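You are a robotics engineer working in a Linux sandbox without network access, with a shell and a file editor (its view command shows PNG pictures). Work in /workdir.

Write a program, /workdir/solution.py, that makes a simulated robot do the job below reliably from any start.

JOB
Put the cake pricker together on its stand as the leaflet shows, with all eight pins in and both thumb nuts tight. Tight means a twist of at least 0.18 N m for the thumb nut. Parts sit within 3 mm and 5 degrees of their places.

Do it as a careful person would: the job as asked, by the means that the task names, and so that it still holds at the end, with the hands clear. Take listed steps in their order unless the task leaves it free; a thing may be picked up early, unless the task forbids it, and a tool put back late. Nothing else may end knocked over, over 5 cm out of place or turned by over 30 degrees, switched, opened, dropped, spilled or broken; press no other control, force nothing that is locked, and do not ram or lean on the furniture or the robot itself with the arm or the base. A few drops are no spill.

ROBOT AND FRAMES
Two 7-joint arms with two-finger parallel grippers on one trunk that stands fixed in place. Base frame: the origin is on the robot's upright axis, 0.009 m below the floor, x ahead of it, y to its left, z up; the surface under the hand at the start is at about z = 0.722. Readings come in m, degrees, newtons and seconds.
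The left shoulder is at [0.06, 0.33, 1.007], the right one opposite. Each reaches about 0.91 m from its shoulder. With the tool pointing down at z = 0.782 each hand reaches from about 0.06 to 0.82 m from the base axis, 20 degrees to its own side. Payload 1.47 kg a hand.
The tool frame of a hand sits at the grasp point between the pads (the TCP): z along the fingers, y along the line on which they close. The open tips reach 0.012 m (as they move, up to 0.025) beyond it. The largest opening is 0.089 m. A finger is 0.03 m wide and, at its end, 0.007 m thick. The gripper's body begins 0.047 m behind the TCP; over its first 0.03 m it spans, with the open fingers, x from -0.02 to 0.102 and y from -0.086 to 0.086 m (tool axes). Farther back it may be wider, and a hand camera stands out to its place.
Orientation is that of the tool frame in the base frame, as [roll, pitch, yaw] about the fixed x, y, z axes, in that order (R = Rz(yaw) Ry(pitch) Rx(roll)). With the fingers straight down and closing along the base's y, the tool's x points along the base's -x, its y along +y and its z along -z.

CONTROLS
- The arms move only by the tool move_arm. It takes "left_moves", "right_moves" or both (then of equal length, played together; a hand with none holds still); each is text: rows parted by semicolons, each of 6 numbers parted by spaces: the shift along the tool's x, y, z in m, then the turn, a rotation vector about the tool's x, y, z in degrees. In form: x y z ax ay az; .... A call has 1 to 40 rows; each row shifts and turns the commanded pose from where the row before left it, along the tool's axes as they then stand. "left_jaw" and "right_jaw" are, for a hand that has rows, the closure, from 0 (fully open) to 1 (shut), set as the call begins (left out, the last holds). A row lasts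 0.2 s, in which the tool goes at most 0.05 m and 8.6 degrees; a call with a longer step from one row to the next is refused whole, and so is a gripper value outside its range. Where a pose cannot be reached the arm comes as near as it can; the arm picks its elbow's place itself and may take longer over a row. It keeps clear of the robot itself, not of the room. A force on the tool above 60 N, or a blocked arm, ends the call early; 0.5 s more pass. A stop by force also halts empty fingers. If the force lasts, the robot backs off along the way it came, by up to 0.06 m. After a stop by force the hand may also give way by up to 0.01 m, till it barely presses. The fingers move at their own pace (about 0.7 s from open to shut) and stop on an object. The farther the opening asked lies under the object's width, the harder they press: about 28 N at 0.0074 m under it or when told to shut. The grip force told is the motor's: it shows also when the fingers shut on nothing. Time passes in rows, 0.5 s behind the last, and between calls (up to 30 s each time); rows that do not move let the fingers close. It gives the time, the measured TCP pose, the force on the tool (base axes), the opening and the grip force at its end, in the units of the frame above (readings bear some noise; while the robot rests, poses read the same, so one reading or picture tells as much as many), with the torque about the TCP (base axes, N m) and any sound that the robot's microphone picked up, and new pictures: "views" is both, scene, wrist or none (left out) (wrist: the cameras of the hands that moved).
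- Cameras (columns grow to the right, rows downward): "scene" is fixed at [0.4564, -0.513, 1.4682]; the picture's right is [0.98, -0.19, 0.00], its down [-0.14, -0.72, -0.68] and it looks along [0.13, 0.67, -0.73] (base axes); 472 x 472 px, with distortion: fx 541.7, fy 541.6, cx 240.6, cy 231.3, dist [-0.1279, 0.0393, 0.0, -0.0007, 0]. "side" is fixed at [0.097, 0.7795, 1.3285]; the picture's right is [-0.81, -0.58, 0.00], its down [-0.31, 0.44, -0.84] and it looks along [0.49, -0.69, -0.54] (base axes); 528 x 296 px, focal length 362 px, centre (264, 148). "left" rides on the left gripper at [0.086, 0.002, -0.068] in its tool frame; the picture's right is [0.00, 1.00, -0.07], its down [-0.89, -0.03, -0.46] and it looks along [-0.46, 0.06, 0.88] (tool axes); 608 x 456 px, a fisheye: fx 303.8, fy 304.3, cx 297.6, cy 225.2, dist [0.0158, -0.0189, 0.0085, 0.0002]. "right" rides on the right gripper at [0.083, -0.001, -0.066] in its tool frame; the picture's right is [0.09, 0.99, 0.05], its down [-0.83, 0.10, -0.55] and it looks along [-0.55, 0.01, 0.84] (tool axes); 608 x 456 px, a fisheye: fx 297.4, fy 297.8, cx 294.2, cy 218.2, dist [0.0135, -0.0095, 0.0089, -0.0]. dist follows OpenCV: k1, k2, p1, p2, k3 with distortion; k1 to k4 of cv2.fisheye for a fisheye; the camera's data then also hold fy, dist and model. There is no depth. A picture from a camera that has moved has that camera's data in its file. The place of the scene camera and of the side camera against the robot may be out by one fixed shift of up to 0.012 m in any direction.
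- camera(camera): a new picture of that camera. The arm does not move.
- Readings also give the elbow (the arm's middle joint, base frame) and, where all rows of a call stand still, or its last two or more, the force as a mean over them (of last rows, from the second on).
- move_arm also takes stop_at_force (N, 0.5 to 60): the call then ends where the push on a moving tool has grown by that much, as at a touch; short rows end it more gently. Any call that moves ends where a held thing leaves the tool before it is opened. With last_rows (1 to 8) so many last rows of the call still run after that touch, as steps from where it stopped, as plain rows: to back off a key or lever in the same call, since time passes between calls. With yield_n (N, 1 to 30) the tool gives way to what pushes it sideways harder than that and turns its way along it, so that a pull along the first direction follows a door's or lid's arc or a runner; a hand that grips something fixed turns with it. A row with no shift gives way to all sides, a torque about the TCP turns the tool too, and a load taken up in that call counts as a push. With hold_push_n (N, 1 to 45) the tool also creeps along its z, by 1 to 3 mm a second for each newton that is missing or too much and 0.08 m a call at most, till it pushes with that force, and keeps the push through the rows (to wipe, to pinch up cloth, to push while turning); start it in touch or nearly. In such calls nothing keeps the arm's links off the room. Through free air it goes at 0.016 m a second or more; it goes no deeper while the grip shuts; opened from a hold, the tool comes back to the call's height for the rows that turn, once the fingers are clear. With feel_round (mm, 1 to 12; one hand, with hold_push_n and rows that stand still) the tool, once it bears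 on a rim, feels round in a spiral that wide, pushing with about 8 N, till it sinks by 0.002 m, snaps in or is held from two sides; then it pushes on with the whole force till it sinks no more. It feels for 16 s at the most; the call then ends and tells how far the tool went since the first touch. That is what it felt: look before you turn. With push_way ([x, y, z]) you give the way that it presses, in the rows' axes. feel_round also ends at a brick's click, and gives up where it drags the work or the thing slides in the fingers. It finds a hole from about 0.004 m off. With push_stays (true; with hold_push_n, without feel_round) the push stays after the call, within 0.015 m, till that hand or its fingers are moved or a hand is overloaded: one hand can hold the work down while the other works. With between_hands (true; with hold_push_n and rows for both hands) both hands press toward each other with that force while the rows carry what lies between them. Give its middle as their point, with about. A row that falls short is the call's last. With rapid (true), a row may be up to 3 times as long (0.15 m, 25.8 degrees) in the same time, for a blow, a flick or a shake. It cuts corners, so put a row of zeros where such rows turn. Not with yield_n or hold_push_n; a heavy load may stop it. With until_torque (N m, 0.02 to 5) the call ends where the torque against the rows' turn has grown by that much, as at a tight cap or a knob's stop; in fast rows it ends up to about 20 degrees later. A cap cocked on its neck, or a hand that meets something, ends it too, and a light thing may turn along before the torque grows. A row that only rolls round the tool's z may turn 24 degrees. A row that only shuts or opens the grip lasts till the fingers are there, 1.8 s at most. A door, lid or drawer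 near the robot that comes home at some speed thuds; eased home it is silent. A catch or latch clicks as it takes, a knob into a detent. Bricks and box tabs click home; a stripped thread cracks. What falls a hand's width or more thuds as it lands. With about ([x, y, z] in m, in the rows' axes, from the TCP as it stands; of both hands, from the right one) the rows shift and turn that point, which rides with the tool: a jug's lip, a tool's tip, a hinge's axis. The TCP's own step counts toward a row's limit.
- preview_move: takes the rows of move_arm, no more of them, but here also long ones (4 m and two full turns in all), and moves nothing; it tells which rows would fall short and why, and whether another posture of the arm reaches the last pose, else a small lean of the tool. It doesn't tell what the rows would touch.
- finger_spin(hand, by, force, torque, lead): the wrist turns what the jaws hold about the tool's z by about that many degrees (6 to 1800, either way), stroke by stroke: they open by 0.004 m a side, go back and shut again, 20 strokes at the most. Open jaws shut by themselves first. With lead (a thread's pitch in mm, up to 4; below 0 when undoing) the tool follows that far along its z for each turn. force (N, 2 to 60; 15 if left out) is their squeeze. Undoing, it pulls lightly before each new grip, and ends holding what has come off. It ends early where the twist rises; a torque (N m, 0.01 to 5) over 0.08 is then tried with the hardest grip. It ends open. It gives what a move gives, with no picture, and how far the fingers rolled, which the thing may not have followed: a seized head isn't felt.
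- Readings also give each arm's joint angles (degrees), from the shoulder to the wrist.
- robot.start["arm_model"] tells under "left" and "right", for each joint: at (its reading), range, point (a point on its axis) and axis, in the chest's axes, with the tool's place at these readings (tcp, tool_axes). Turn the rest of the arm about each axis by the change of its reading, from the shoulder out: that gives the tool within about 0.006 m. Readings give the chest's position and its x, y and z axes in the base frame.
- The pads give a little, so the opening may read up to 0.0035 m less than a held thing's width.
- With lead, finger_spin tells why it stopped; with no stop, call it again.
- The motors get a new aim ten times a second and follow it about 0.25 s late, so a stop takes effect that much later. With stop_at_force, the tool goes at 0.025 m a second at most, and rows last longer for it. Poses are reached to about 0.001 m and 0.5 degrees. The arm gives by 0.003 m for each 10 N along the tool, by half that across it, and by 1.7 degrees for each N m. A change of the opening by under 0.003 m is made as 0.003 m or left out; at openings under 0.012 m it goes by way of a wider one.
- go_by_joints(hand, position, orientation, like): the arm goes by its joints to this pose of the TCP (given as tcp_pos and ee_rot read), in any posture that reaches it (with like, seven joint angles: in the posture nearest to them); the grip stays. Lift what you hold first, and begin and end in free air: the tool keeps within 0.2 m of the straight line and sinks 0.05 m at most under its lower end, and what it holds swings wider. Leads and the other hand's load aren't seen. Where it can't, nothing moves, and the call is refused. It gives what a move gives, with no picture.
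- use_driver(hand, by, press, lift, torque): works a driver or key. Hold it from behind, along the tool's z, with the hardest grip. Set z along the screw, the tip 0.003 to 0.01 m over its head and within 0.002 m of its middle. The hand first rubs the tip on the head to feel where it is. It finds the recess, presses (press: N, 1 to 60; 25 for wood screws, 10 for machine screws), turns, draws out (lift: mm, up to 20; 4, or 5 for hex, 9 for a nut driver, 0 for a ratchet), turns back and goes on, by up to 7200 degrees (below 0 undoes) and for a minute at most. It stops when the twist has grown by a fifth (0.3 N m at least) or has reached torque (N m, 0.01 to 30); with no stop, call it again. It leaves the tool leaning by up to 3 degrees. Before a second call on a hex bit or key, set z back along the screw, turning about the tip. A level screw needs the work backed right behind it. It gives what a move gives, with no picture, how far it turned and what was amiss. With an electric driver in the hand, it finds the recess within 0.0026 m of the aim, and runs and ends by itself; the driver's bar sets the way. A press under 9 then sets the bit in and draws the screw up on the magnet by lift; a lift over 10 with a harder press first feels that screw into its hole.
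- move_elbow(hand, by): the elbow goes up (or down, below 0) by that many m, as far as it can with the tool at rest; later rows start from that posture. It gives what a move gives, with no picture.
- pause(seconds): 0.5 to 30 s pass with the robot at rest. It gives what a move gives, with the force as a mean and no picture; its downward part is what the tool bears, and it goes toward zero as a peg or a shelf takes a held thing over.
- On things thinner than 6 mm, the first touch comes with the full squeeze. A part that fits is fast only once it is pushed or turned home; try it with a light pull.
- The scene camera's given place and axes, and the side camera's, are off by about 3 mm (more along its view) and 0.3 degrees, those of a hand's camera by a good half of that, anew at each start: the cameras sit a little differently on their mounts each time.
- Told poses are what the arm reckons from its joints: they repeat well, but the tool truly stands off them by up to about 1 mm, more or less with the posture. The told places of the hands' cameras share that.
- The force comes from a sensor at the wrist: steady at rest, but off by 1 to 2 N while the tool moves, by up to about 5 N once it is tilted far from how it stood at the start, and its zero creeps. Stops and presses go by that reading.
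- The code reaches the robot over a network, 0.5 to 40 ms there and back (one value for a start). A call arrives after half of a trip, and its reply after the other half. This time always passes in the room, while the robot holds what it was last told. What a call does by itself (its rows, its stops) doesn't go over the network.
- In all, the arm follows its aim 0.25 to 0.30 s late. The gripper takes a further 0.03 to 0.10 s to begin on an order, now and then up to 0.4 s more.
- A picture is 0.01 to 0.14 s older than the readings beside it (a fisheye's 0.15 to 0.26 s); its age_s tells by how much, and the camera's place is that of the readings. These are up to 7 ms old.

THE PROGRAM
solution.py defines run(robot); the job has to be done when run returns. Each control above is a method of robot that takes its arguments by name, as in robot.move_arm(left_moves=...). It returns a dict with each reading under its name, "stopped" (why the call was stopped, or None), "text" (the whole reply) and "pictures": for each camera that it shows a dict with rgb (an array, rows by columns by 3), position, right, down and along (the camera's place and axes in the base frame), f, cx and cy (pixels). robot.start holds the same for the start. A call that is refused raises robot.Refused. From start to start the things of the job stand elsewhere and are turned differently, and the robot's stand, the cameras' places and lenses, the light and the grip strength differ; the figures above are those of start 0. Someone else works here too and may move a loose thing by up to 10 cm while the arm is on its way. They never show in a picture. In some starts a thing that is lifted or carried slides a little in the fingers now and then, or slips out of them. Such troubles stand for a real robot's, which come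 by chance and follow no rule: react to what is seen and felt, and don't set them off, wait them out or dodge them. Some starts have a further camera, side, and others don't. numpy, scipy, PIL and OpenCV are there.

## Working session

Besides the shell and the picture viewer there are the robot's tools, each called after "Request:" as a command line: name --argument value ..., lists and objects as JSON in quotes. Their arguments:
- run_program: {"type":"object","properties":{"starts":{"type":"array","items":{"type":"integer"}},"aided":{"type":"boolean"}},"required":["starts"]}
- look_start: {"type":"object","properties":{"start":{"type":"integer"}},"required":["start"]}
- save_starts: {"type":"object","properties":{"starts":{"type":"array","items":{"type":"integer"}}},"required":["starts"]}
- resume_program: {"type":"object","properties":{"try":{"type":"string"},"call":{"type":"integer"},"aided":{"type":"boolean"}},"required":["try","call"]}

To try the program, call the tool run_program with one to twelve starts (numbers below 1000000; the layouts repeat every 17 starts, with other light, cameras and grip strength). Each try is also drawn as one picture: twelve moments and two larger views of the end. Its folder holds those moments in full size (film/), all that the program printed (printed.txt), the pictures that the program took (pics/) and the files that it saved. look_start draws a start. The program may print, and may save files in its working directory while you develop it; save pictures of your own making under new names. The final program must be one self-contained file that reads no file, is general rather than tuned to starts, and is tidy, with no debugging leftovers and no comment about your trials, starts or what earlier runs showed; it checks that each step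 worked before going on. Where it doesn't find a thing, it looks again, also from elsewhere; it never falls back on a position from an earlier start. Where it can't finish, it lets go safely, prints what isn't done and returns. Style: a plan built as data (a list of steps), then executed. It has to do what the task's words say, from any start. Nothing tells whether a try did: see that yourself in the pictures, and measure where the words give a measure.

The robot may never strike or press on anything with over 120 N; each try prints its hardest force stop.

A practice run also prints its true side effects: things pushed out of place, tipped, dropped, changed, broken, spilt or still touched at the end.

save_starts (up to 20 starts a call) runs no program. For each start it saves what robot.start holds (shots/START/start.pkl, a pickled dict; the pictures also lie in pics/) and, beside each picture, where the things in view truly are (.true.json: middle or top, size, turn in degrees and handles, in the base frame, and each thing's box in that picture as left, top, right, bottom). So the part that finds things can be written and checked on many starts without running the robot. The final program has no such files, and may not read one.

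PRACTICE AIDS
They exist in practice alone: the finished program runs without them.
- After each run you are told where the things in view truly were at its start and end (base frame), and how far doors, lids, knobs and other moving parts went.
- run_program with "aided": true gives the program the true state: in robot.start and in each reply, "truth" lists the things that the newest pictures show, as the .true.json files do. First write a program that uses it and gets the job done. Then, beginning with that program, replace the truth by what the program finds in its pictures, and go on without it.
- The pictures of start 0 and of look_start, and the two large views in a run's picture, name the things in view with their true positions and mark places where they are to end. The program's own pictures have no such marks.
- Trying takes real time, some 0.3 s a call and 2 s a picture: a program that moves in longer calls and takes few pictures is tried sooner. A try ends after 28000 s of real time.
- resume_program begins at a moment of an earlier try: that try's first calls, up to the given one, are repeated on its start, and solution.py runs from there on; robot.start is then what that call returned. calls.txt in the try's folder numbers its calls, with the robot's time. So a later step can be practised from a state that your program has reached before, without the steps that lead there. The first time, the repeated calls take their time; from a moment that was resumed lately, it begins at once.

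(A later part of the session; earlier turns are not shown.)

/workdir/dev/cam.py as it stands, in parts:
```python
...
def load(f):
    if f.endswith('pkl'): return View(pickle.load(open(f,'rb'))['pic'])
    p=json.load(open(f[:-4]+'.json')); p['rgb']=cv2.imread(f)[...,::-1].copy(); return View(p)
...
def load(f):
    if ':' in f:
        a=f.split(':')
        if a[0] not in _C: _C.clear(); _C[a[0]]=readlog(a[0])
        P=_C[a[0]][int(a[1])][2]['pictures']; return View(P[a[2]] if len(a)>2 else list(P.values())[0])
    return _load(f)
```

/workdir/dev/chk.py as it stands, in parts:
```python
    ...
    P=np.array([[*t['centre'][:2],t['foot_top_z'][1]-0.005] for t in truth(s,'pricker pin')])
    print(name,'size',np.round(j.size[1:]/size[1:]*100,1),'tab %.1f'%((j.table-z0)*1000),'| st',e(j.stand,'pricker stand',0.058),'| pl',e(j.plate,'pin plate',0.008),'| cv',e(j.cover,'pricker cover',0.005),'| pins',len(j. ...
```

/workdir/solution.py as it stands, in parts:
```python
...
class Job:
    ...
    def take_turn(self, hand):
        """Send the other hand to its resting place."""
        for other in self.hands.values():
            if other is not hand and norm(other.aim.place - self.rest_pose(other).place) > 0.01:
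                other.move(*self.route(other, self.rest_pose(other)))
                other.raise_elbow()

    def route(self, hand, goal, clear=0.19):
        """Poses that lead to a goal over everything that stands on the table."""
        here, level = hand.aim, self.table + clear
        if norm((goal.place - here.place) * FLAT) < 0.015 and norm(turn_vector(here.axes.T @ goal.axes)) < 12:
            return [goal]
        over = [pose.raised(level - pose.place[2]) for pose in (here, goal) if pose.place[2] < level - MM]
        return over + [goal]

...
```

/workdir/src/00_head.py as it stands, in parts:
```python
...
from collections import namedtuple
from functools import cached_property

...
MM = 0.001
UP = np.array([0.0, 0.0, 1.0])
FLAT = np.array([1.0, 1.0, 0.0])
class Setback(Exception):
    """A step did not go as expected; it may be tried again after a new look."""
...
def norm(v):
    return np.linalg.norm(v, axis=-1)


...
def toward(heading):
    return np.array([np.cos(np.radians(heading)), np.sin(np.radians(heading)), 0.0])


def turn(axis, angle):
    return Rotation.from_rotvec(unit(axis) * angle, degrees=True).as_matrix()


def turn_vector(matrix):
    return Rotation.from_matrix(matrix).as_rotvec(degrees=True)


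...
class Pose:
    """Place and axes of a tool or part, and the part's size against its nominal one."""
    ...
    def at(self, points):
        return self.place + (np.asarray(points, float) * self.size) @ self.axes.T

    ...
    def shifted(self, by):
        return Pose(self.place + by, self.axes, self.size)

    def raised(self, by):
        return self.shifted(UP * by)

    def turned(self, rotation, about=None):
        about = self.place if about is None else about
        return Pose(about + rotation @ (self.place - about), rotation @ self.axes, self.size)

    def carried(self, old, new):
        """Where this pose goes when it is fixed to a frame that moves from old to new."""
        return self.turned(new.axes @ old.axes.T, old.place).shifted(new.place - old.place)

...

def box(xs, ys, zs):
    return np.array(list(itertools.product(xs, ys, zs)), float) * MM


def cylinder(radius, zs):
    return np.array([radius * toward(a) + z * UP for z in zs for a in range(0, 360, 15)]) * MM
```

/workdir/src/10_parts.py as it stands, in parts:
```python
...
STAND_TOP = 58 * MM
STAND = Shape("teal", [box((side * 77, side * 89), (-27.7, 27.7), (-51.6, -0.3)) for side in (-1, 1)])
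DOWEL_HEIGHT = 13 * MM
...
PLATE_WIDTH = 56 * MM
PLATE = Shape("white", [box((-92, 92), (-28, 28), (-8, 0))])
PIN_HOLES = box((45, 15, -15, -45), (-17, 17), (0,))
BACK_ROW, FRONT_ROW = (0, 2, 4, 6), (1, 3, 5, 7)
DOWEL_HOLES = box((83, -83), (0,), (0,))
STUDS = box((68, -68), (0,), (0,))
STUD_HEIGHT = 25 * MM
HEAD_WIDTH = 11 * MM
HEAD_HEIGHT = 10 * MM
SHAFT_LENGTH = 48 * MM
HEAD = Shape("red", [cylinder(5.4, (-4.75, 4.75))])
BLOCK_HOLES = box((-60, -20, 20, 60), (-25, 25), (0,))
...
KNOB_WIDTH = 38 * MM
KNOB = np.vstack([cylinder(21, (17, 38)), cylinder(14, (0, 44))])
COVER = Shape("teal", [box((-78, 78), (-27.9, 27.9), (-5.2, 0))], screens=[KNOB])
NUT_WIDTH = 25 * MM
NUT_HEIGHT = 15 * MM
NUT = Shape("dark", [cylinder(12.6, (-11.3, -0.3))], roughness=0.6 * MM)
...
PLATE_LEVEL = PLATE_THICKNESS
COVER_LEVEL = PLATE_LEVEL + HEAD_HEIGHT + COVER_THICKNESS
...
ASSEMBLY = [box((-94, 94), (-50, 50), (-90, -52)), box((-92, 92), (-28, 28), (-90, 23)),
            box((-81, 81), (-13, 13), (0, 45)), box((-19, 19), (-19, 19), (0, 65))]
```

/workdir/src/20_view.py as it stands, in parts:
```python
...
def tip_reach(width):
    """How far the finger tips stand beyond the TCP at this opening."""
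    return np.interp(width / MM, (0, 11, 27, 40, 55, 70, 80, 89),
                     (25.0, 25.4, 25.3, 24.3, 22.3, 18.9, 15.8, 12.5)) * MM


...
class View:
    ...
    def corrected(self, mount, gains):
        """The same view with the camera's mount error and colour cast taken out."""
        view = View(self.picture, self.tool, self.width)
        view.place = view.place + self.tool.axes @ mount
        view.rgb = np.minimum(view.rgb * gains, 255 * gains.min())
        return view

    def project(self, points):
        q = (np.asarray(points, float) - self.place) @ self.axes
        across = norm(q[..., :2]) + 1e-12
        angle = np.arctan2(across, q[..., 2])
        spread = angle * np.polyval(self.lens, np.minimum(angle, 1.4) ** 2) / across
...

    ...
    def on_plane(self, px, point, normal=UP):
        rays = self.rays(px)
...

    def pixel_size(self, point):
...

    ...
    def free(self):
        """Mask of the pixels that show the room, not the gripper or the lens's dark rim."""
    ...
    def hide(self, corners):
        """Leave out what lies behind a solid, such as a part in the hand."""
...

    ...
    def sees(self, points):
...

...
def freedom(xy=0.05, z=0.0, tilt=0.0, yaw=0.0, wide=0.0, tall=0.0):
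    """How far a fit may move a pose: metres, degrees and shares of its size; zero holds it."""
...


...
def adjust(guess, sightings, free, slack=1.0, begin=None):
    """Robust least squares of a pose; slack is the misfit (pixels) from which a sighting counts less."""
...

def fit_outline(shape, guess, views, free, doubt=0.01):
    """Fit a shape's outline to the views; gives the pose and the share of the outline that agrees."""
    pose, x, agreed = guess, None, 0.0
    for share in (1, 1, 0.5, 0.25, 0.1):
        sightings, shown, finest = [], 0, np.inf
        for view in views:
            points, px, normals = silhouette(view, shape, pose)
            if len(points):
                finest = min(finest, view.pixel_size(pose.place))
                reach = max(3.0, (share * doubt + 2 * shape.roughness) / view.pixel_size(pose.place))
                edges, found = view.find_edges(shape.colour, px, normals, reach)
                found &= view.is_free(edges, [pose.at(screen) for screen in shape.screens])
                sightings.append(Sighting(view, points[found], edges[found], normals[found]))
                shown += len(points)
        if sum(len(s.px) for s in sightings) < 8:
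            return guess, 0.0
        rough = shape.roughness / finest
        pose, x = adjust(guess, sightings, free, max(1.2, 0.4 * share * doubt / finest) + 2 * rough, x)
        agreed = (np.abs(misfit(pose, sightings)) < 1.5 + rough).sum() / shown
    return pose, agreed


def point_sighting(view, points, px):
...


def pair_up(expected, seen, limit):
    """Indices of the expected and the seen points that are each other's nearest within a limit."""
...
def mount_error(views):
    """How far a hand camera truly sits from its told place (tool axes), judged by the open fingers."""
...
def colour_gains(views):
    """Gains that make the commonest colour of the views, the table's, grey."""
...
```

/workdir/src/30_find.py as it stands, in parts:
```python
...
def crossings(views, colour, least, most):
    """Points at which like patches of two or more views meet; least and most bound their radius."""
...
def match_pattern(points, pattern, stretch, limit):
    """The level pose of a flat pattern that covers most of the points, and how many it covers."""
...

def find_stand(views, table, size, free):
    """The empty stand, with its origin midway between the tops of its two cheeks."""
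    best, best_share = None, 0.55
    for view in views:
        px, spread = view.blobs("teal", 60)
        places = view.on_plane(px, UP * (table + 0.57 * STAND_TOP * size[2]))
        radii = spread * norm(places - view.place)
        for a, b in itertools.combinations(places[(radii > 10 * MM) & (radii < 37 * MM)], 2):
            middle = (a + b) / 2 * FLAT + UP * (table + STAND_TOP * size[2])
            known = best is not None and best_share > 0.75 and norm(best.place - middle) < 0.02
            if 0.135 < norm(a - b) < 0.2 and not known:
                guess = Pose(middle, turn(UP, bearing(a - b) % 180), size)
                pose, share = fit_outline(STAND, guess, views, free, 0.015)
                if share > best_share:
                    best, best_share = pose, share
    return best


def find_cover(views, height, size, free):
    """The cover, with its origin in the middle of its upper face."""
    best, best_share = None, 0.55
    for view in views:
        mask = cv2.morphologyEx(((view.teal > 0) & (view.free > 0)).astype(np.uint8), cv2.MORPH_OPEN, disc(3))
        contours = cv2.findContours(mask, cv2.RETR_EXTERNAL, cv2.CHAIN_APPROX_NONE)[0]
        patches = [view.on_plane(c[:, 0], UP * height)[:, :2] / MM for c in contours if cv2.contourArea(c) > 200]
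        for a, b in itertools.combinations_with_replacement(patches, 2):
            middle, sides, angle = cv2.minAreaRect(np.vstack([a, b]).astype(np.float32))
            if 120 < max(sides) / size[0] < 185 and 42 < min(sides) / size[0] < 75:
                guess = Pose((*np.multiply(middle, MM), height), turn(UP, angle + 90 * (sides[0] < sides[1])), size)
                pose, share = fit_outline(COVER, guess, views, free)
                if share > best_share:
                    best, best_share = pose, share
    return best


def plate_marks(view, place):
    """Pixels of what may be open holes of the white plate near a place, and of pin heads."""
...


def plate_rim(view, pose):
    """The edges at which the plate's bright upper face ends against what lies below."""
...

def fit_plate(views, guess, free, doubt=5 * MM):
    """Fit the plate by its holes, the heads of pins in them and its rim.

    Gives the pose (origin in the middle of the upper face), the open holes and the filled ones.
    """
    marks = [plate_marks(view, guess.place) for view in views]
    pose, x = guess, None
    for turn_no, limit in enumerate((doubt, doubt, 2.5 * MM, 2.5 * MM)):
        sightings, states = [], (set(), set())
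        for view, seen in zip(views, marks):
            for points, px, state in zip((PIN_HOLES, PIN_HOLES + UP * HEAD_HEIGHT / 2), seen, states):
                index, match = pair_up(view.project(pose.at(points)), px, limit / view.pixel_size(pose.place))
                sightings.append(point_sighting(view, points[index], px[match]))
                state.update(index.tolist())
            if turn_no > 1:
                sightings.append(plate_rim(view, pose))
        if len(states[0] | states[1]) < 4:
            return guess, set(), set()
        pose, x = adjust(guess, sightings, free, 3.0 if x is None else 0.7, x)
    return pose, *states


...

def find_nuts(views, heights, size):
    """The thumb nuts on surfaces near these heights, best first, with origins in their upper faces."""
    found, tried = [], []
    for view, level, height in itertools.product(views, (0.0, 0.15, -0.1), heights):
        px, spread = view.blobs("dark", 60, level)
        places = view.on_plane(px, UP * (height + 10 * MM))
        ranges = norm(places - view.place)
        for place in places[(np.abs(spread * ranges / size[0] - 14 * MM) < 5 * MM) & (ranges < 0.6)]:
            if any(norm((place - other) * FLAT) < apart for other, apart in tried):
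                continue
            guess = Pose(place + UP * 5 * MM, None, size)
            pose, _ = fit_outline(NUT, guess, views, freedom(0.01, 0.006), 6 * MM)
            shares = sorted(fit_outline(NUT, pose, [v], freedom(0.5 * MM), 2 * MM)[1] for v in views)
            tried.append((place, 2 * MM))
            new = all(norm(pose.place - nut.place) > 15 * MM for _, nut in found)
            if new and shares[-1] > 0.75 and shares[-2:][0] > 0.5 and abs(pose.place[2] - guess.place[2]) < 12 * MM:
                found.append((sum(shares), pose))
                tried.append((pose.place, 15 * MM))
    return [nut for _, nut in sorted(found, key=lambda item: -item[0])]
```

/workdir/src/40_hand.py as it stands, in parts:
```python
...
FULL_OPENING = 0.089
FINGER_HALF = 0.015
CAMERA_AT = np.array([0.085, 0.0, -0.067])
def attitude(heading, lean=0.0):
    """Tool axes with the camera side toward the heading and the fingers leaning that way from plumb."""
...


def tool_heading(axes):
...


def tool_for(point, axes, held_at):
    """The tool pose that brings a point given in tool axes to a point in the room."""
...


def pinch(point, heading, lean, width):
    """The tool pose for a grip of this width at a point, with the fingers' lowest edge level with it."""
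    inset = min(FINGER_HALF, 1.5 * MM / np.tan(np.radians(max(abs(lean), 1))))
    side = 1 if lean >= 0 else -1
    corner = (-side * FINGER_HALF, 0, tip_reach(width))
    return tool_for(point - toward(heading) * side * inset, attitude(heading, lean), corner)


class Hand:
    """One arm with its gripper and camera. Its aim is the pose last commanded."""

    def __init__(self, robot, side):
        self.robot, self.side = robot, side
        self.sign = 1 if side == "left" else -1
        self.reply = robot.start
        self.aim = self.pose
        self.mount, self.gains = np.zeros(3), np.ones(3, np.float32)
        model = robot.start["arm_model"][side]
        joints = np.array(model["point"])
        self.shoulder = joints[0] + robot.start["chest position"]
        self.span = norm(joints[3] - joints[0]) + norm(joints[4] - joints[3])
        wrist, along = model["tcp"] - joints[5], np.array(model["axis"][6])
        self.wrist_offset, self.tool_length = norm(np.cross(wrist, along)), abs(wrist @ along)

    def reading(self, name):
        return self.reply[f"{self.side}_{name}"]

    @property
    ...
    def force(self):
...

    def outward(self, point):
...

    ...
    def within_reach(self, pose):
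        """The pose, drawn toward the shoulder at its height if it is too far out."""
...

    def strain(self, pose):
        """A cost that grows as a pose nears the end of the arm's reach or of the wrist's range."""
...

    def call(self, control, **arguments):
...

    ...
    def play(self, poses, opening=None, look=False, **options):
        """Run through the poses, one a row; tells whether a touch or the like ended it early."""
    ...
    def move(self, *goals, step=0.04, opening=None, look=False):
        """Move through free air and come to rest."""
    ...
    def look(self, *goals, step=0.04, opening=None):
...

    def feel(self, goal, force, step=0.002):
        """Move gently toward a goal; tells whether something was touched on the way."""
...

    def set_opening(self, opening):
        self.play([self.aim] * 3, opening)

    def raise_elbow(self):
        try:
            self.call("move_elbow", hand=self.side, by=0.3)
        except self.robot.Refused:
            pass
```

```bash
cd /workdir && python3 - <<'E'
p='src/00_head.py'; s=open(p).read()
s=s.replace('''def box(xs''','''ORIGIN = Pose((0, 0, 0))


def box(xs''')
s=s.rstrip('\n')+'''


def clearance(points, obstacles):
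    """The least distance from points to obstacles, each a pose and a box; negative inside one."""
    least = np.inf
    for pose, corners in obstacles:
        local = pose.local(points)
        outside = np.maximum(corners.min(0) - local, local - corners.max(0))
        least = min(least, (norm(np.maximum(outside, 0)) + np.minimum(outside.max(1), 0)).min())
    return least


def search_pattern(pitch, length, breadth):
    """Level offsets on a honeycomb within an ellipse of these half axes (mm), likeliest first."""
    grid = np.array([(i + j % 2 / 2, j * 0.87, 0) for i in range(-9, 10) for j in range(-9, 10)]) * pitch
    spread = np.hypot(grid[:, 0] / length, grid[:, 1] / breadth)
    order = np.argsort(spread, kind="stable")
    return grid[order][spread[order] <= 1] * MM


'''
open(p,'w').write(s)

p='src/20_view.py'; s=open(p).read()
s=s.replace("def fit_outline(shape, guess, views, free, doubt=0.01):","def fit_outline(shape, guess, views, free, doubt=6 * MM):")
open(p,'w').write(s.rstrip('\n')+'\n\n\n')
p='src/10_parts.py'; s=open(p).read(); open(p,'w').write(s.rstrip('\n')+'\n\n\n')

p='src/30_find.py'; s=open(p).read()
s=s.replace("def find_stand(views, table, size, free):","def find_stand(views, height, size, free):")
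s=s.replace("UP * (table + 0.57 * STAND_TOP * size[2])","UP * (height - 0.43 * STAND_TOP * size[2])").replace("UP * (table + STAND_TOP * size[2])","UP * height")
s=s.replace("fit_outline(COVER, guess, views, free)","fit_outline(COVER, guess, views, free, 0.01)")
old=s[s.index("def fit_plate("):s.index("def find_nuts(")]
new='''def match_holes(view, marks, pose, limit):
    """Pair the plate's holes with the marks: for open and for filled ones, the numbers and a sighting."""
    for points, px in zip((PIN_HOLES, PIN_HOLES + UP * HEAD_HEIGHT / 2), marks):
        index, match = pair_up(view.project(pose.at(points)), px, limit / view.pixel_size(pose.place))
        yield set(index.tolist()), point_sighting(view, points[index], px[match])


def filled_holes(view, pose):
    return list(match_holes(view, plate_marks(view, pose.place), pose, 3 * MM))[1][0]


def fit_plate(guess, views, free, doubt=6 * MM):
    """Fit the plate by its holes, the heads of pins in them and its rim.

    Gives the pose, with its origin in the middle of the upper face, and the share of the holes that agree.
    """
    marks = [plate_marks(view, guess.place) for view in views]
    pose, x = guess, None
    for limit in (doubt, doubt, 2.5 * MM, 2.5 * MM):
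        sightings, matched = [], set()
        for view, seen in zip(views, marks):
            for numbers, sighting in match_holes(view, seen, pose, limit):
                sightings.append(sighting)
                matched |= numbers
            if limit < doubt and norm(view.place - pose.place) < 0.3:
                sightings.append(plate_rim(view, pose))
        if len(matched) < 4:
            return guess, 0.0
        pose, x = adjust(guess, sightings, free, 3.0 if x is None else 0.7, x)
    return pose, len(matched) / len(PIN_HOLES)


def find_plate(views, height, size, free):
    best, best_score = None, 0.9
    for view in views:
        holes, heads = plate_marks(view, view.place * FLAT + UP * (1.2 * height - 0.2 * view.place[2]))
        points = np.vstack([view.on_plane(holes, UP * height), view.on_plane(heads, UP * (height + HEAD_HEIGHT / 2))])
        points = points[np.argsort(norm(points - view.place))[:70]] * FLAT + UP * height
        found, count = match_pattern(points, np.vstack([PIN_HOLES, DOWEL_HOLES]) * size, 0.17, 3 * MM)
        if count >= 7:
            place = view.place + (found.place - view.place) / (found.size[0] if free[2] > 2 * MM else 1)
            pose, share = fit_plate(Pose(place, found.axes, size), views, free)
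            if share + 0.01 * count > best_score:
                best, best_score = pose, share + 0.01 * count
    return best


'''
s=s.replace(old,new); open(p,'w').write(s.rstrip('\n')+'\n\n\n')

p='src/40_hand.py'; s=open(p).read()
old=s[s.index("def pinch("):s.index("class Hand")]
new='''def pinch(point, heading, lean, width):
    """The tool pose for a grip of this width at a point, with the fingers' lowest edge level with it."""
    inset = np.clip(1.5 * MM / np.tan(np.radians(max(abs(lean), 1))), min(width / 4, 6 * MM), FINGER_HALF)
    side = 1 if lean >= 0 else -1
    corner = (-side * FINGER_HALF, 0, tip_reach(width))
    return tool_for(point - toward(heading) * side * inset, attitude(heading, lean), corner)


@cache
def gripper_hull(opening):
    """Points on the outside of the fingers, their linkage, the camera and the wrist (tool axes)."""
    gap, tip = opening / 2 / MM, tip_reach(opening) / MM
    parts = [box((20, 60, 102), (-24, 0, 24), (-47, -95)), cylinder(46, range(-260, -79, 20))]
    for side in (-1, 1):
        for back, outer in ((0, 7), (8, 8), (16, 12), (26, 15), (38, 22), (50, 34), (72, 52)):
            half = 15 if back < 50 else 20
            parts.append(box(np.linspace(-half, half, 5), (side * gap, side * (gap + outer)), (tip - back,)))
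    return np.vstack(parts)


def crowding(tool, opening, obstacles):
    """A cost that grows as the gripper at this pose comes near the obstacles."""
    gap = clearance(tool.at(gripper_hull(opening)), obstacles) / MM
    return max(0, 12 - gap) + 15 * max(0, 4 - gap)


'''
s=s.replace(old,new)
s=s.replace('''        self.aim = self.pose
        self.mount, self.gains = np.zeros(3), np.ones(3, np.float32)''','''        self.aim, self.taken_at = self.pose, None
        self.mount, self.gains = np.zeros(3), np.ones(3, np.float32)''')
old=s[s.index("    def set_opening"):s.index("    def raise_elbow")]
new='''    def set_opening(self, opening):
        self.play([self.aim] * 3, opening)

    def grip(self, width, name):
        self.set_opening(0)
        self.taken_at = self.aim
        if abs(self.width - width) > 1.5 * MM + 0.06 * width:
            raise Setback(f"the {self.side} hand did not get a proper hold of the {name}")

    @property
    def holds(self):
        return self.taken_at is not None and self.width > 1.5 * MM

    def release(self, rise=0.035):
        """Open the fingers a little and draw them up and away."""
        self.set_opening(self.width + 8 * MM)
        self.taken_at = None
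        self.move(self.aim.raised(rise), step=0.015)

'''
s=s.replace(old,new); open(p,'w').write(s.rstrip('\n')+'\n\n\n')
E
sed -i 's/^from functools import cached_property/from functools import cache, cached_property, partial/' src/00_head.py
cat > src/50_job.py <<'E'
# ---------------------------------------------------------------- the workplace

# Rounds of looks over the table: for each hand, places of the TCP (x, y) and leans.
SWEEPS = ({"right": ((0.57, -0.32, 28), (0.64, -0.08, 32)), "left": ((0.58, 0.48, 28), (0.62, 0.22, 32))},
          {"left": ((0.70, 0.12, 38), (0.71, 0.42, 36)), "right": ((0.72, -0.32, 38), (0.72, -0.10, 40))},
          {"right": ((0.46, -0.02, 12), (0.45, -0.30, 12)), "left": ((0.45, 0.42, 12), (0.46, 0.14, 12))})

# The stand and the flat parts that are stacked on it, with the heights of their origins above its top.
Layer = namedtuple("Layer", "name shape level fit find")
STAND_LAYER = Layer("stand", STAND, 0.0, partial(fit_outline, STAND), find_stand)
PLATE_LAYER = Layer("pin plate", PLATE, PLATE_LEVEL, fit_plate, find_plate)
COVER_LAYER = Layer("cover", COVER, COVER_LEVEL, partial(fit_outline, COVER), find_cover)

ANY_WAY = freedom(0.01, 0.01, 5, 5)
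ON_THE_LEVEL = freedom(0.01, 0.5 * MM, 0, 5)
IN_PLAIN_SIGHT = np.array([0.039, 0.0, 0.117])


class Workplace:
    """What is known of the table and the parts, and how the hands get about and look."""

    def __init__(self, robot):
        self.hands = {side: Hand(robot, side) for side in ("left", "right")}
        self.table = np.mean([hand.pose.place[2] for hand in self.hands.values()]) - 0.3
        self.size = np.ones(3)
        self.stand, self.top, self.filled = None, STAND_LAYER, set()
        self.loose, self.pins, self.nuts, self.block = {}, [], [], []
        self.started = set()

    @property
    def tall(self):
        return self.size[2]

    def home(self, layer):
        """The pose of a layer on the stand."""
        return self.stand.raised(layer.level * self.tall)

    def obstacles(self):
        found = self.block + [(self.stand, corners) for corners in ASSEMBLY[:3 + (self.top is COVER_LAYER)]]
        if self.loose.get("cover"):
            found += [(self.loose["cover"], corners) for corners in (*COVER.solids, KNOB)]
        return found

    # ---- getting about

    def rest(self, hand):
        place = np.array([0.42, 0.5 * hand.sign, self.table + 0.28])
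        if norm(hand.aim.place - place) > 0.1:
            hand.move(*self.route(hand, Pose(place, attitude(hand.outward(place)))))
            hand.raise_elbow()

    def take_turn(self, hand):
        """Send the other hand to its resting place."""
        for other in self.hands.values():
            if other is not hand:
                self.rest(other)

    def way_up(self, pose):
        """Poses that lead from a pose to the travelling height: first straight up, then along the tool."""
        rise = self.table + 0.035 + 0.165 * self.tall - pose.place[2]
        first = min(rise, 0.04)
        back = pose.axes[:, 2] * FLAT / max(0.7, -pose.axes[2, 2])
        return [pose.raised(first), pose.raised(rise).shifted(-back * (rise - first))] if rise > MM else []

    def route(self, hand, goal):
        """Poses that lead to a goal over everything that stands on the table."""
        here = hand.aim
        if norm((goal.place - here.place) * FLAT) < 0.015 and norm(turn_vector(here.axes.T @ goal.axes)) < 12:
            return [goal]
        return self.way_up(here) + self.way_up(goal)[::-1] + [goal]

    def go_and_look(self, hand, goal, opening=None):
        self.take_turn(hand)
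        return hand.look(*self.route(hand, goal), opening=opening)

    def nearest_hand(self, point):
        return min(self.hands.values(), key=lambda hand: norm(hand.shoulder - point))

    # ---- finding the parts

    def sweep(self, looks):
        views = []
        for side, places in looks.items():
            hand, own = self.hands[side], []
            if self.stand is not None or views:
                self.take_turn(hand)
            for x, y, lean in places:
                place = np.array([x, y, self.table + 0.27])
                goal = Pose(place, attitude(hand.outward(place) / 2, lean))
                own.append(hand.look(*self.route(hand, goal), opening=FULL_OPENING))
            if not hand.mount.any():
                hand.mount, hand.gains = mount_error(own), colour_gains(own)
            views += [view.corrected(hand.mount, hand.gains) for view in own]
        return views

    def survey(self):
        """Look over the table, from further places as long as something is missing."""
        views = []
        for looks in SWEEPS:
            views += self.sweep(looks)
            heads = np.reshape(crossings(views, "red", 4.3 * MM, 8.5 * MM), (-1, 3))
            seen = self.track_stand(views) if self.stand is not None else self.measure_stand(views, heads)
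            if seen and self.take_stock(views, heads):
                return
        if not seen:
            raise Setback(f"the {self.top.name} is not to be seen")

    def measure_stand(self, views, heads):
        """Find the stand for the first time, and from it the table's height and the parts' size."""
        if not len(heads):
            return False
        level = np.abs(heads[:, None, 2] - heads[None, :, 2]) < 4 * MM
        height = np.median(heads[level[level.sum(1).argmax()], 2]) - HEAD_HEIGHT / 2
        unknown = freedom(0.02, 0.02, 0, 10, 0.1, 0.1)
        stand = find_stand(views, height, self.size, unknown)
        if stand is None:
            return False
        self.table = stand.place[2] - STAND_TOP * stand.size[2]
        hand = self.nearest_hand(stand.place)
        close = self.go_and_look(hand, tool_for(stand.place, attitude(hand.outward(stand.place), 15), IN_PLAIN_SIGHT))
        stand, share = fit_outline(STAND, stand, views + [close], unknown)
        if min(share, fit_outline(STAND, stand, [close], ON_THE_LEVEL)[1]) < 0.55:
            return False
        self.stand, self.size = stand, stand.size
        self.table = stand.place[2] - STAND_TOP * self.tall
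        return True

    def take_stock(self, views, heads):
        """Note where the parts lie that are still to be put on; tells whether all were found."""
        self.loose = {layer.name: layer.find(views, self.table + 0.026 * self.tall, self.size, freedom(0.02, 0.01, 2, 10))
                      for layer in (PLATE_LAYER, COVER_LAYER) if layer.level > self.top.level}
        standing = np.abs(heads[:, 2] - self.stand.place[2] - HEAD_HEIGHT / 2) < 9 * MM
        heads = heads[standing & (np.abs(self.stand.local(heads)[:, :2]) > (0.09, 0.03)).any(1)]
        self.pins = [Pose(head, None, self.size) for head in heads]
        block, count = match_pattern(heads, BLOCK_HOLES * self.size, 0.1, 5 * MM)
        if count >= 4 and not self.filled:
            spread = block.local(heads) / MM
            low, high = spread.min(0) - 15, spread.max(0) + 15
            self.block = [(block, box((low[0], high[0]), (low[1], high[1]), (-100, -4)))]
        nuts = find_nuts(views, [self.table + 4 * MM], self.size)
        self.nuts = nuts[:len(STUDS) - len(self.started)]
        return (None not in self.loose.values() and len(self.pins) + len(self.filled) >= len(PIN_HOLES)
                and len(self.nuts) + len(self.started) == len(STUDS))

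    def track_stand(self, views):
        """Note where the stand is now, judged by the topmost part on it; tells whether that was seen."""
        guess = self.home(self.top)
        pose, share = self.top.fit(guess, views, ON_THE_LEVEL)
        if share < 0.55:
            pose = self.top.find(views, guess.place[2], self.size, ON_THE_LEVEL)
        if pose is not None:
            self.stand = Pose(self.stand.place + pose.place - guess.place, turn(UP, pose.heading % 180), self.size)
        return pose is not None

    def watch(self, hand, lean=0, opening=None):
        """Take a close look at the stand, from higher up first if it is not where it was."""
        for rise in (0, 0.12, 0):
            point = self.home(self.top).place
            goal = tool_for(point, attitude(hand.outward(point), lean), IN_PLAIN_SIGHT)
            goal = goal.raised(rise + max(0, point[2] + 0.04 + 0.073 * self.tall - goal.place[2]))
            view = self.go_and_look(hand, goal, opening)
            if self.track_stand([view]) and not rise and norm(self.home(self.top).place - point) < 0.03:
                return view
        raise Setback(f"the {self.top.name} is not where it was")


E
cat > src/60_steps.py <<'E'
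# ---------------------------------------------------------------- the steps

# How a flat part is handled: the width gripped, the room left round it, where on it and from which
# headings it may be gripped, and how far it slides down its guides.
Handling = namedtuple("Handling", "width room points headings travel")
HANDLING = {"pin plate": Handling(PLATE_WIDTH, 12 * MM, box((0, -20, 20), (0,), (-6,)), (0, 180), DOWEL_HEIGHT),
            "cover": Handling(KNOB_WIDTH, 20 * MM, box((0,), (0,), (15,)), range(0, 360, 15), STUD_HEIGHT - HEAD_HEIGHT)}

PIN_OPENING = 0.021
NUT_OPENING = 0.040
PIN_LIFT = 1.2 * MM
NUT_LIFT = 2.5 * MM
TWIST_AIMED, TWIST_ENOUGH = 0.25, 0.215

Grasp = namedtuple("Grasp", "part hand heading lean")


class Job(Workplace):
    """The steps of the assembly. Each ends with a check and raises Setback if that fails."""

    # ---- the plate and the cover

    def mount(self, layer):
        hand, held = self.fetch_flat(layer)
        self.lower_flat(layer, hand, held)
        hand.release()
        home = self.home(layer)
        view = self.go_and_look(hand, tool_for(home.place, attitude(hand.outward(home.place)), IN_PLAIN_SIGHT))
        pose, share = layer.fit(home, [view], freedom(0.01, 0.005, 1.5, 5))
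        if share < 0.55 or norm(pose.at(STUDS) - home.at(STUDS)).max() > 5 * MM:
            raise Setback(f"the {layer.name} does not sit in its place")
        self.top = layer
        del self.loose[layer.name]
        self.track_stand([view])

    def seat(self, layer, hand, held):
        """The tool pose at which the held part is in its place, whichever way round is easier."""
        home = self.home(layer)
        tools = [ORIGIN.carried(held, home.turned(turn(UP, angle))) for angle in (0, 180)]
        return min(tools, key=lambda tool: hand.strain(tool.raised(0.025)))

    def fetch_flat(self, layer):
        """Pick up the plate or the cover; gives the hand and the part's pose in its tool frame."""
        part, handling = self.loose.get(layer.name), HANDLING[layer.name]
        if part is None:
            raise Setback(f"the {layer.name} is not to be seen")
        width = handling.width * self.size[0]
        opening = width + handling.room
        obstacles = [obstacle for obstacle in self.obstacles() if obstacle[0] is not part]
        options = []
        for hand, point, heading, lean in itertools.product(self.hands.values(), handling.points * self.size,
                                                            handling.headings, range(0, 50, 8)):
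            grip = pinch(point, heading, lean, width)
            take, put = grip.carried(ORIGIN, part), self.seat(layer, hand, ORIGIN.carried(grip, ORIGIN))
            cost = hand.strain(take.raised(0.04)) + hand.strain(put.raised(0.025)) + crowding(take, opening, obstacles)
            options.append((cost + 0.4 * lean + 0.4 * abs(point[0]) / MM + 4 * abs(toward(heading)[0]), hand, grip))
        _, hand, grip = min(options, key=lambda option: option[0])
        view = self.go_and_look(hand, grip.carried(ORIGIN, part).raised(0.06), opening)
        part, share = layer.fit(part, [view], ANY_WAY, 0.01)
        if share < 0.7:
            raise Setback(f"the {layer.name} is not where it was")
        if part.tilt < 2:
            part = layer.fit(Pose(part.place, turn(UP, part.heading), self.size), [view], freedom(0.01, 0.01, 0, 5))[0]
        self.reach_round(hand, grip.carried(ORIGIN, part), 0.035, 2 * MM)
        held = part.carried(hand.pose, ORIGIN)
        hand.grip(width, layer.name)
        return hand, held

    def reach_round(self, hand, tool, above, slack):
        """Lower the open fingers round a part; they may touch down within some slack of the pose."""
        hand.move(tool.raised(above))
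        if hand.feel(tool, 3, 0.003):
            if hand.pose.place[2] > tool.place[2] + slack:
                raise Setback(f"the {hand.side} fingers met something on their way down")
            hand.move(hand.aim.raised(MM))

    def past_the_load(self, hand, view, seat):
        """A tool pose from which the camera sees most of the stand past the part that is held."""
        home, options = self.home(self.top), []
        marks = np.vstack([solid * (share, 1, 1) for solid in self.top.shape.solids for share in (1, 0.8, 0.5)])
        for swing, ahead, aside in itertools.product(range(-90, 91, 30), (0.02, 0.045, 0.07, 0.1), (0, -0.07, 0.07)):
            heading = tool_heading(seat.axes) + swing
            shift = UP * 0.05 - ahead * toward(heading) + aside * toward(heading + 90)
            tool = hand.within_reach(seat.turned(turn(UP, swing), home.place).shifted(shift))
            seen = view.sees(home.carried(tool, view.tool).at(marks)).mean()
            slant = norm((tool.at(CAMERA_AT) - home.place) * FLAT)
            options.append((0.01 * hand.strain(tool.raised(-0.05)) + 2 * slant + 5 * max(0, shift[0]) - seen, tool))
        return min(options, key=lambda option: option[0])[1]

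    def check_load(self, layer, view, held):
        """Measure how a part sits in the hand, and leave what it hides out of the view."""
        part, share = layer.fit(held.carried(ORIGIN, view.tool), [view], freedom(0.005, 0.003, 2, 3), 8 * MM)
        if share < 0.55:
            raise Setback(f"the {layer.name} has shifted in the fingers")
        view.hide(part.at(layer.shape.solids[0] * (1.02, 1.07, 1)))
        return part.carried(view.tool, ORIGIN)

    def lower_flat(self, layer, hand, held):
        """Lower the held plate or cover over its guides until it rests at its full depth."""
        hand.move(hand.aim.raised(0.03), step=0.01)
        view = hand.look(*self.way_up(hand.aim))
        held = self.check_load(layer, view, held)
        above = HANDLING[layer.name].travel * self.tall + 5 * MM
        for offset in (np.zeros(3), *search_pattern(1.2, 1.3, 1.3)):
            view = self.go_and_look(hand, self.past_the_load(hand, view, self.seat(layer, hand, held)))
            held = self.check_load(layer, view, held)
            if not self.track_stand([view]):
                raise Setback(f"the {self.top.name} is not where it was")
            seat = self.seat(layer, hand, held).shifted(offset)
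            hand.move(seat.raised(0.045), seat.raised(above), step=0.02)
            if not hand.feel(seat.raised(-6 * MM), 6, 1.5 * MM):
                raise Setback(f"the {layer.name} met nothing where it should rest")
            if hand.pose.place[2] < seat.place[2] + 3 * MM:
                return
            hand.move(hand.aim.raised(0.02), step=0.005)
        raise Setback(f"the {layer.name} does not go down")

    # ---- the pins

    def choose_grasp(self, parts, depth, goal, width, opening, swings, obstacles):
        """The easiest way to take one of some upright round parts and to hold it upright at a goal."""
        options = []
        for part, hand in itertools.product(parts, self.hands.values()):
            point, around = part.place - UP * depth, obstacles(part)
            for lean in range(0, 61, 4):
                cost = 0.6 * lean + hand.strain(pinch(goal, hand.outward(goal), lean, width))
                for swing in swings if cost < 1000 else ():
                    take = pinch(point, hand.outward(point) + swing, lean, width)
                    options.append((cost + hand.strain(take.raised(0.06)) + crowding(take, opening, around),
                                    Grasp(part, hand, hand.outward(point) + swing, lean)))
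        if not options:
            raise Setback("no such part is to be seen")
        return min(options, key=lambda option: option[0])[1]

    def fetch_pin(self, goal):
        depth, head = HEAD_HEIGHT / 2 * self.tall - PIN_LIFT, box((-5, 5), (-5, 5), (-20, 5))
        pin, hand, heading, lean = self.choose_grasp(
            self.pins, depth, goal, HEAD_WIDTH, PIN_OPENING, (0, -25, 25, -50, 50),
            lambda part: [(other, head) for other in self.pins if other is not part])
        view = self.go_and_look(hand, pinch(pin.place + UP * 0.035, heading, lean, HEAD_WIDTH)
                                .shifted(-0.015 * toward(heading)), PIN_OPENING)
        found, share = fit_outline(HEAD, pin, [view], freedom(0.005), 4 * MM)
        if share < 0.7:
            raise Setback("the pin is not where it was")
        self.reach_round(hand, pinch(found.place - UP * depth, heading, lean, HEAD_WIDTH), 0.014, 3.5 * MM)
        hand.grip(HEAD_WIDTH * self.size[0], "pin")
        self.pins.remove(pin)
        hand.move(hand.aim.raised(SHAFT_LENGTH * self.tall + 0.012), step=0.012)
        return hand, lean

    def insert_pin(self, hole):
        if hole in self.filled:
            return
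        length, studs = SHAFT_LENGTH * self.tall, STUD_HEIGHT * self.tall
        hand, lean = self.fetch_pin(self.home(PLATE_LAYER).at(PIN_HOLES[hole]) + UP * (length + studs))
        self.watch(hand, lean)
        plate = self.home(PLATE_LAYER)
        point = plate.at(PIN_HOLES[hole])
        seat = pinch(point + UP * PIN_LIFT, hand.outward(point), lean, HEAD_WIDTH)
        hand.move(seat.raised(length + studs + 0.012), seat.raised(length + 8 * MM), step=0.02)
        for offset in search_pattern(2.2, 8, 4):
            tool = seat.shifted(turn(UP, hand.outward(point)) @ offset)
            if offset.any():
                hand.move(hand.aim.raised(3 * MM), tool.raised(hand.aim.place[2] + 3 * MM - tool.place[2]), step=0.002)
            if not hand.feel(tool.raised(length - 8 * MM), 3):
                break
        else:
            raise Setback("the pin does not find its hole")
        hand.feel(tool.raised(studs + 2 * MM if offset.any() or hole not in range(2, 6) else 0.013), 3, 0.004)
        hand.release()
        self.filled |= filled_holes(self.watch(hand, lean, NUT_OPENING), self.home(PLATE_LAYER))
        if hole not in self.filled:
            raise Setback("the pin does not sit in its hole")

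    # ---- the thumb nuts

    def stud(self, number):
        """The point at which a stud comes through the cover."""
        return self.home(COVER_LAYER).at(STUDS[number])

    def round_the_nut(self, nut):
        """The obstacles near a nut; behind the stand the leaflet may lean close beyond it."""
        found = self.obstacles() + [(other, NUT.solids[0]) for other in self.nuts if other is not nut]
        if nut.place[0] > self.stand.place[0] + 0.05 and abs(nut.place[1] - self.stand.place[1]) < 0.3:
            wall = Pose(nut.place + (0.055, 0, 0), turn((0, 1, 0), 25))
            found.append((wall, box((0, 200), (-200, 200), (-50, 300))))
        return found

    def fetch_nut(self, goal):
        """Pick up a nut; gives the hand, its lean and the nut's pose in the tool frame."""
        height = NUT_HEIGHT * self.tall
        nut, hand, heading, lean = self.choose_grasp(self.nuts, height - NUT_LIFT, goal, NUT_WIDTH, NUT_OPENING,
                                                     range(-120, 121, 10), self.round_the_nut)
        views = [self.go_and_look(hand, pinch(nut.place + UP * rise, heading, lean, NUT_WIDTH), NUT_OPENING)
                 for rise in (0.1, 0.02)]
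        found = fit_outline(NUT, nut, views, freedom(0.005, 0.002))[0]
        found, share = fit_outline(NUT, found, views[1:], freedom(0.002), 2 * MM)
        if share < 0.55:
            raise Setback("the thumb nut is not where it was")
        tool = pinch(found.place - UP * height, heading, lean, NUT_WIDTH)
        hand.move(tool.raised(height + 4 * MM))
        hand.feel(tool.raised(-6 * MM), 3)
        error = hand.pose.at(gripper_hull(NUT_OPENING))[:, 2].min() - (found.place[2] - height)
        if error > height - 6 * MM:
            raise Setback(f"the {hand.side} fingers met something on their way down")
        if abs(error) < 4 * MM:
            found = fit_outline(NUT, found.raised(error), views[1:], freedom(0.005), 3 * MM)[0]
        hand.move(pinch(found.place - UP * (height - NUT_LIFT - error * (error >= 4 * MM)), heading, lean, NUT_WIDTH))
        held = found.carried(hand.pose, ORIGIN)
        hand.grip(NUT_WIDTH * self.size[0], "thumb nut")
        self.nuts.remove(nut)
        return hand, lean, held

    def start_nut(self, number):
        """Set a nut on a stud, and make sure with a light pull that its thread has caught."""
        hand, lean, held = self.fetch_nut(self.stud(number) + UP * 0.04)
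        view = self.watch(hand, lean)
        nut, share = fit_outline(NUT, held.carried(ORIGIN, view.tool), [view], freedom(0.003), 3 * MM)
        if share < 0.5:
            raise Setback("the thumb nut has shifted in the fingers")
        stud = self.stud(number)
        seat = view.tool.turned(turn(UP, hand.outward(stud) - tool_heading(view.tool.axes)), nut.place)
        seat = seat.shifted(stud + UP * NUT_HEIGHT * self.tall - nut.place)
        tip = (STUD_HEIGHT + PLATE_LEVEL - COVER_LEVEL) * self.tall
        hand.move(seat.raised(0.06), seat.raised(tip + 7 * MM), step=0.02)
        for offset in search_pattern(1.3, 4, 2.7):
            tool = seat.shifted(turn(UP, hand.outward(stud)) @ offset)
            hand.move(tool.raised(hand.aim.place[2] - tool.place[2]))
            unloaded = hand.force[2]
            if not hand.feel(tool, 4, MM):
                raise Setback("the thumb nut met nothing where the stud should be")
            hand.move(hand.aim.raised(3.5 * MM))
            if hand.force[2] < unloaded - 0.7:
                break
        else:
            raise Setback("the thumb nut does not catch the thread")
        hand.feel(hand.aim.raised(-8 * MM), 3, MM)
        hand.release()
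        self.started.add(number)

    def reach_nut(self, number):
        """Bring open fingers straight down round the nut on a stud; gives the hand and the gap under the nut."""
        hand = self.nearest_hand(self.stud(number))
        self.watch(hand, opening=NUT_OPENING)
        stud, height = self.stud(number), NUT_HEIGHT * self.tall
        tool = pinch(stud, hand.outward(stud), 0, NUT_WIDTH)
        view = hand.look(tool.raised(0.07), tool.raised(0.04), step=0.02)
        nut, share = fit_outline(NUT, Pose(stud + UP * (height + 3 * MM), None, self.size), [view], freedom(0.3 * MM, 0.01))
        if share < 0.45:
            raise Setback("the thumb nut is not on its stud")
        gap = nut.place[2] - stud[2] - height
        self.reach_round(hand, tool.raised(max(gap, 0) + 3 * MM), height, 2 * MM)
        return hand, gap

    def run_down(self, number):
        """Spin a nut down until it bears on the cover."""
        hand, _ = self.reach_nut(number)
        for _ in range(5):
            stopped = hand.call("finger_spin", hand=hand.side, by=1080, force=15, torque=0.1, lead=1.0)["stopped"]
            if stopped:
                break
        hand.aim = hand.pose
        hand.release()
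        if "twist" not in (stopped or ""):
            raise Setback(f"the thumb nut does not come to bear: {stopped or 'it spins freely'}")

    def tighten(self, number):
        """Twist a nut a little at a time, pressing the stand to the table so that it does not turn along."""
        hand, gap = self.reach_nut(number)
        if gap > 3 * MM:
            raise Setback("the thumb nut is not down on the cover")
        slack, most = hand.reading("wrist_torque")[2], 0.0
        hand.set_opening(0)
        hand.play([hand.aim.raised(-1.5 * MM)] * 2)
        for _ in range(30):
            hand.play([hand.aim.turned(turn(UP, -3))] * 3)
            most = max(most, hand.reading("wrist_torque")[2] - slack)
            if most >= TWIST_AIMED:
                break
        hand.play([hand.aim.raised(1.5 * MM)])
        hand.release()
        if most < TWIST_ENOUGH:
            raise Setback(f"the thumb nut took a twist of only {most:.2f} N m")
        print(f"Thumb nut {number + 1} took a twist of {most:.2f} N m.")

    # ---- tidying up

    def clear_hands(self):
        for hand in sorted(self.hands.values(), key=lambda hand: hand.aim.place[2]):
            self.rest(hand)

    def let_go(self):
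        """Set down what a hand holds where it was taken."""
        for hand in self.hands.values():
            if hand.holds:
                if norm(hand.aim.place - hand.taken_at.place) > 5 * MM:
                    hand.move(*self.route(hand, hand.taken_at.raised(0.07)))
                    hand.feel(hand.taken_at, 3, 0.004)
                hand.release()
            hand.taken_at = None


E
cat > src/70_plan.py <<'E'
# ---------------------------------------------------------------- the plan

Step = namedtuple("Step", "title action arguments", defaults=((),))
ATTEMPTS = 4


def make_plan():
    plan = [Step("find the parts", Job.survey),
            Step("put the pin plate on the stand", Job.mount, (PLATE_LAYER,))]
    for row, holes in (("back", BACK_ROW), ("front", FRONT_ROW)):
        plan += [Step(f"put pin {n} into the {row} row", Job.insert_pin, (hole,)) for n, hole in enumerate(holes, 1)]
    plan.append(Step("put the cover on the pins", Job.mount, (COVER_LAYER,)))
    for stud in range(len(STUDS)):
        plan += [Step(f"set thumb nut {stud + 1} on its stud", Job.start_nut, (stud,)),
                 Step(f"screw thumb nut {stud + 1} down", Job.run_down, (stud,))]
    plan += [Step(f"tighten thumb nut {stud + 1}", Job.tighten, (stud,)) for stud in range(len(STUDS))]
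    return plan + [Step("take the hands clear", Job.clear_hands)]


def succeeds(robot, title, action, *arguments):
    try:
        action(*arguments)
    except (Setback, robot.Refused) as trouble:
        print(f"Could not {title}: {trouble}.")
        return False
    return True


def carry_out(robot, job, step):
    """Try a step a few times, with empty hands and a new look over the table in between."""
    for attempt in range(ATTEMPTS):
        if attempt and step.action is not Job.survey:
            succeeds(robot, "find the parts again", job.survey)
        if succeeds(robot, step.title, step.action, job, *step.arguments):
            return True
        succeeds(robot, "let go", job.let_go)
    return False


def run(robot):
    job, plan = Job(robot), make_plan()
    for number, step in enumerate(plan):
        if not carry_out(robot, job, step):
            succeeds(robot, "take the hands clear", job.clear_hands)
            print("Not done: " + "; ".join(step.title for step in plan[number:]) + ".")
            return
    print("The cake pricker is put together.")
E
cat > dev/shim2.py <<'E'


# ---- dev only: per-step snapshots, resume, fit notes
_carry = carry_out
_notes = open('notes.txt', 'w')
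def _note(*a): print(_LOG._n, *a, file=_notes, flush=True)
def _p(p): return '%s y%.2f t%.1f' % (np.round(p.place * 1000, 1), p.heading, p.tilt) if p is not None else None
_state = {'k': 0}
def carry_out(robot, job, step):
    k = _state['k']; _state['k'] += 1
    if RESUME:
        if k < RESUME[1]: return True
        if k == RESUME[1]:
            d, hands = _pickle.load(open(f'/workdir/runs/{RESUME[0]}/state{k}.pkl', 'rb'))
            def back(x):
                if isinstance(x, tuple) and x and isinstance(x[0], str) and x[0] == 'POSE': return Pose(*x[1:])
                if isinstance(x, tuple) and x and isinstance(x[0], str) and x[0] == 'LAYER': return [l for l in (STAND_LAYER, PLATE_LAYER, COVER_LAYER) if l.name == x[1]][0]
                if isinstance(x, dict): return {a: back(b) for a, b in x.items()}
                if isinstance(x, (list, tuple)): return type(x)(back(b) for b in x)
                return x
            job.__dict__.update(back(d))
            for s, (m, g) in hands.items(): job.hands[s].mount, job.hands[s].gains = m, g
    def plain(x):
        if isinstance(x, Pose): return ('POSE', x.place, x.axes, x.size)
        if isinstance(x, Layer): return ('LAYER', x.name)
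        if isinstance(x, dict): return {a: plain(b) for a, b in x.items()}
        if isinstance(x, list): return [plain(b) for b in x]
        if isinstance(x, tuple): return tuple(plain(b) for b in x)
        return x
    _pickle.dump((plain({a: b for a, b in job.__dict__.items() if a != 'hands'}), {s: (h.mount, h.gains) for s, h in job.hands.items()}), open(f'state{k}.pkl', 'wb'))
    _note('STEP', k, step.title)
    if k >= UPTO: return True
    return _carry(robot, job, step)
_succeeds = succeeds
def succeeds(robot, title, action, *a):
    ok = _succeeds(robot, title, action, *a)
    if not ok: print('   (call %d)' % _LOG._n); _note('FAILED', title)
    return ok
import sys as _sys
def _spy(f, name):
    def g(*a, **k):
        r = f(*a, **k); who = _sys._getframe(1).f_code.co_name
        if not who.startswith(('find_', '<')):
            guess = [x for x in a if isinstance(x, Pose)][0]
            _note('  ', who, name, _p(r[0]), 'd', np.round((r[0].place - guess.place) * 1000, 1), 'q%.2f' % r[1])
        return r
    return g
STAND_LAYER = STAND_LAYER._replace(fit=_spy(STAND_LAYER.fit, 'stand'))
PLATE_LAYER = PLATE_LAYER._replace(fit=_spy(PLATE_LAYER.fit, 'plate'))
COVER_LAYER = COVER_LAYER._replace(fit=_spy(COVER_LAYER.fit, 'cover'))
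fit_outline = _spy(fit_outline, '')
_stock, _choose = Job.take_stock, Job.choose_grasp
def _take_stock(j, *a):
    r = _stock(j, *a); _note('stock', r, np.round(j.size, 3), 'table %.4f' % j.table, _p(j.stand), [_p(p) for p in j.loose.values()], len(j.pins), [_p(p) for p in j.nuts]); return r
def _choose_grasp(j, *a):
    r = _choose(j, *a); _note('   grasp', _p(r.part), r.hand.side, 'h%.0f l%.0f' % (r.heading, r.lean)); return r
Job.take_stock, Job.choose_grasp = _take_stock, _choose_grasp
E
cat > dev/build.sh <<'E'
#!/bin/bash
# build.sh [RESUME tuple] [UPTO]
cd /workdir; (cat src/*.py dev/shim.py; echo; echo "RESUME = ${1:-None}; UPTO = ${2:-99}"; cat dev/shim2.py $3) > solution.py; python3 -m pyflakes solution.py 2>/dev/null; python3 -c "import ast;ast.parse(open('solution.py').read())"
E
chmod +x dev/build.sh; dev/build.sh
```

```text
(no output)
```

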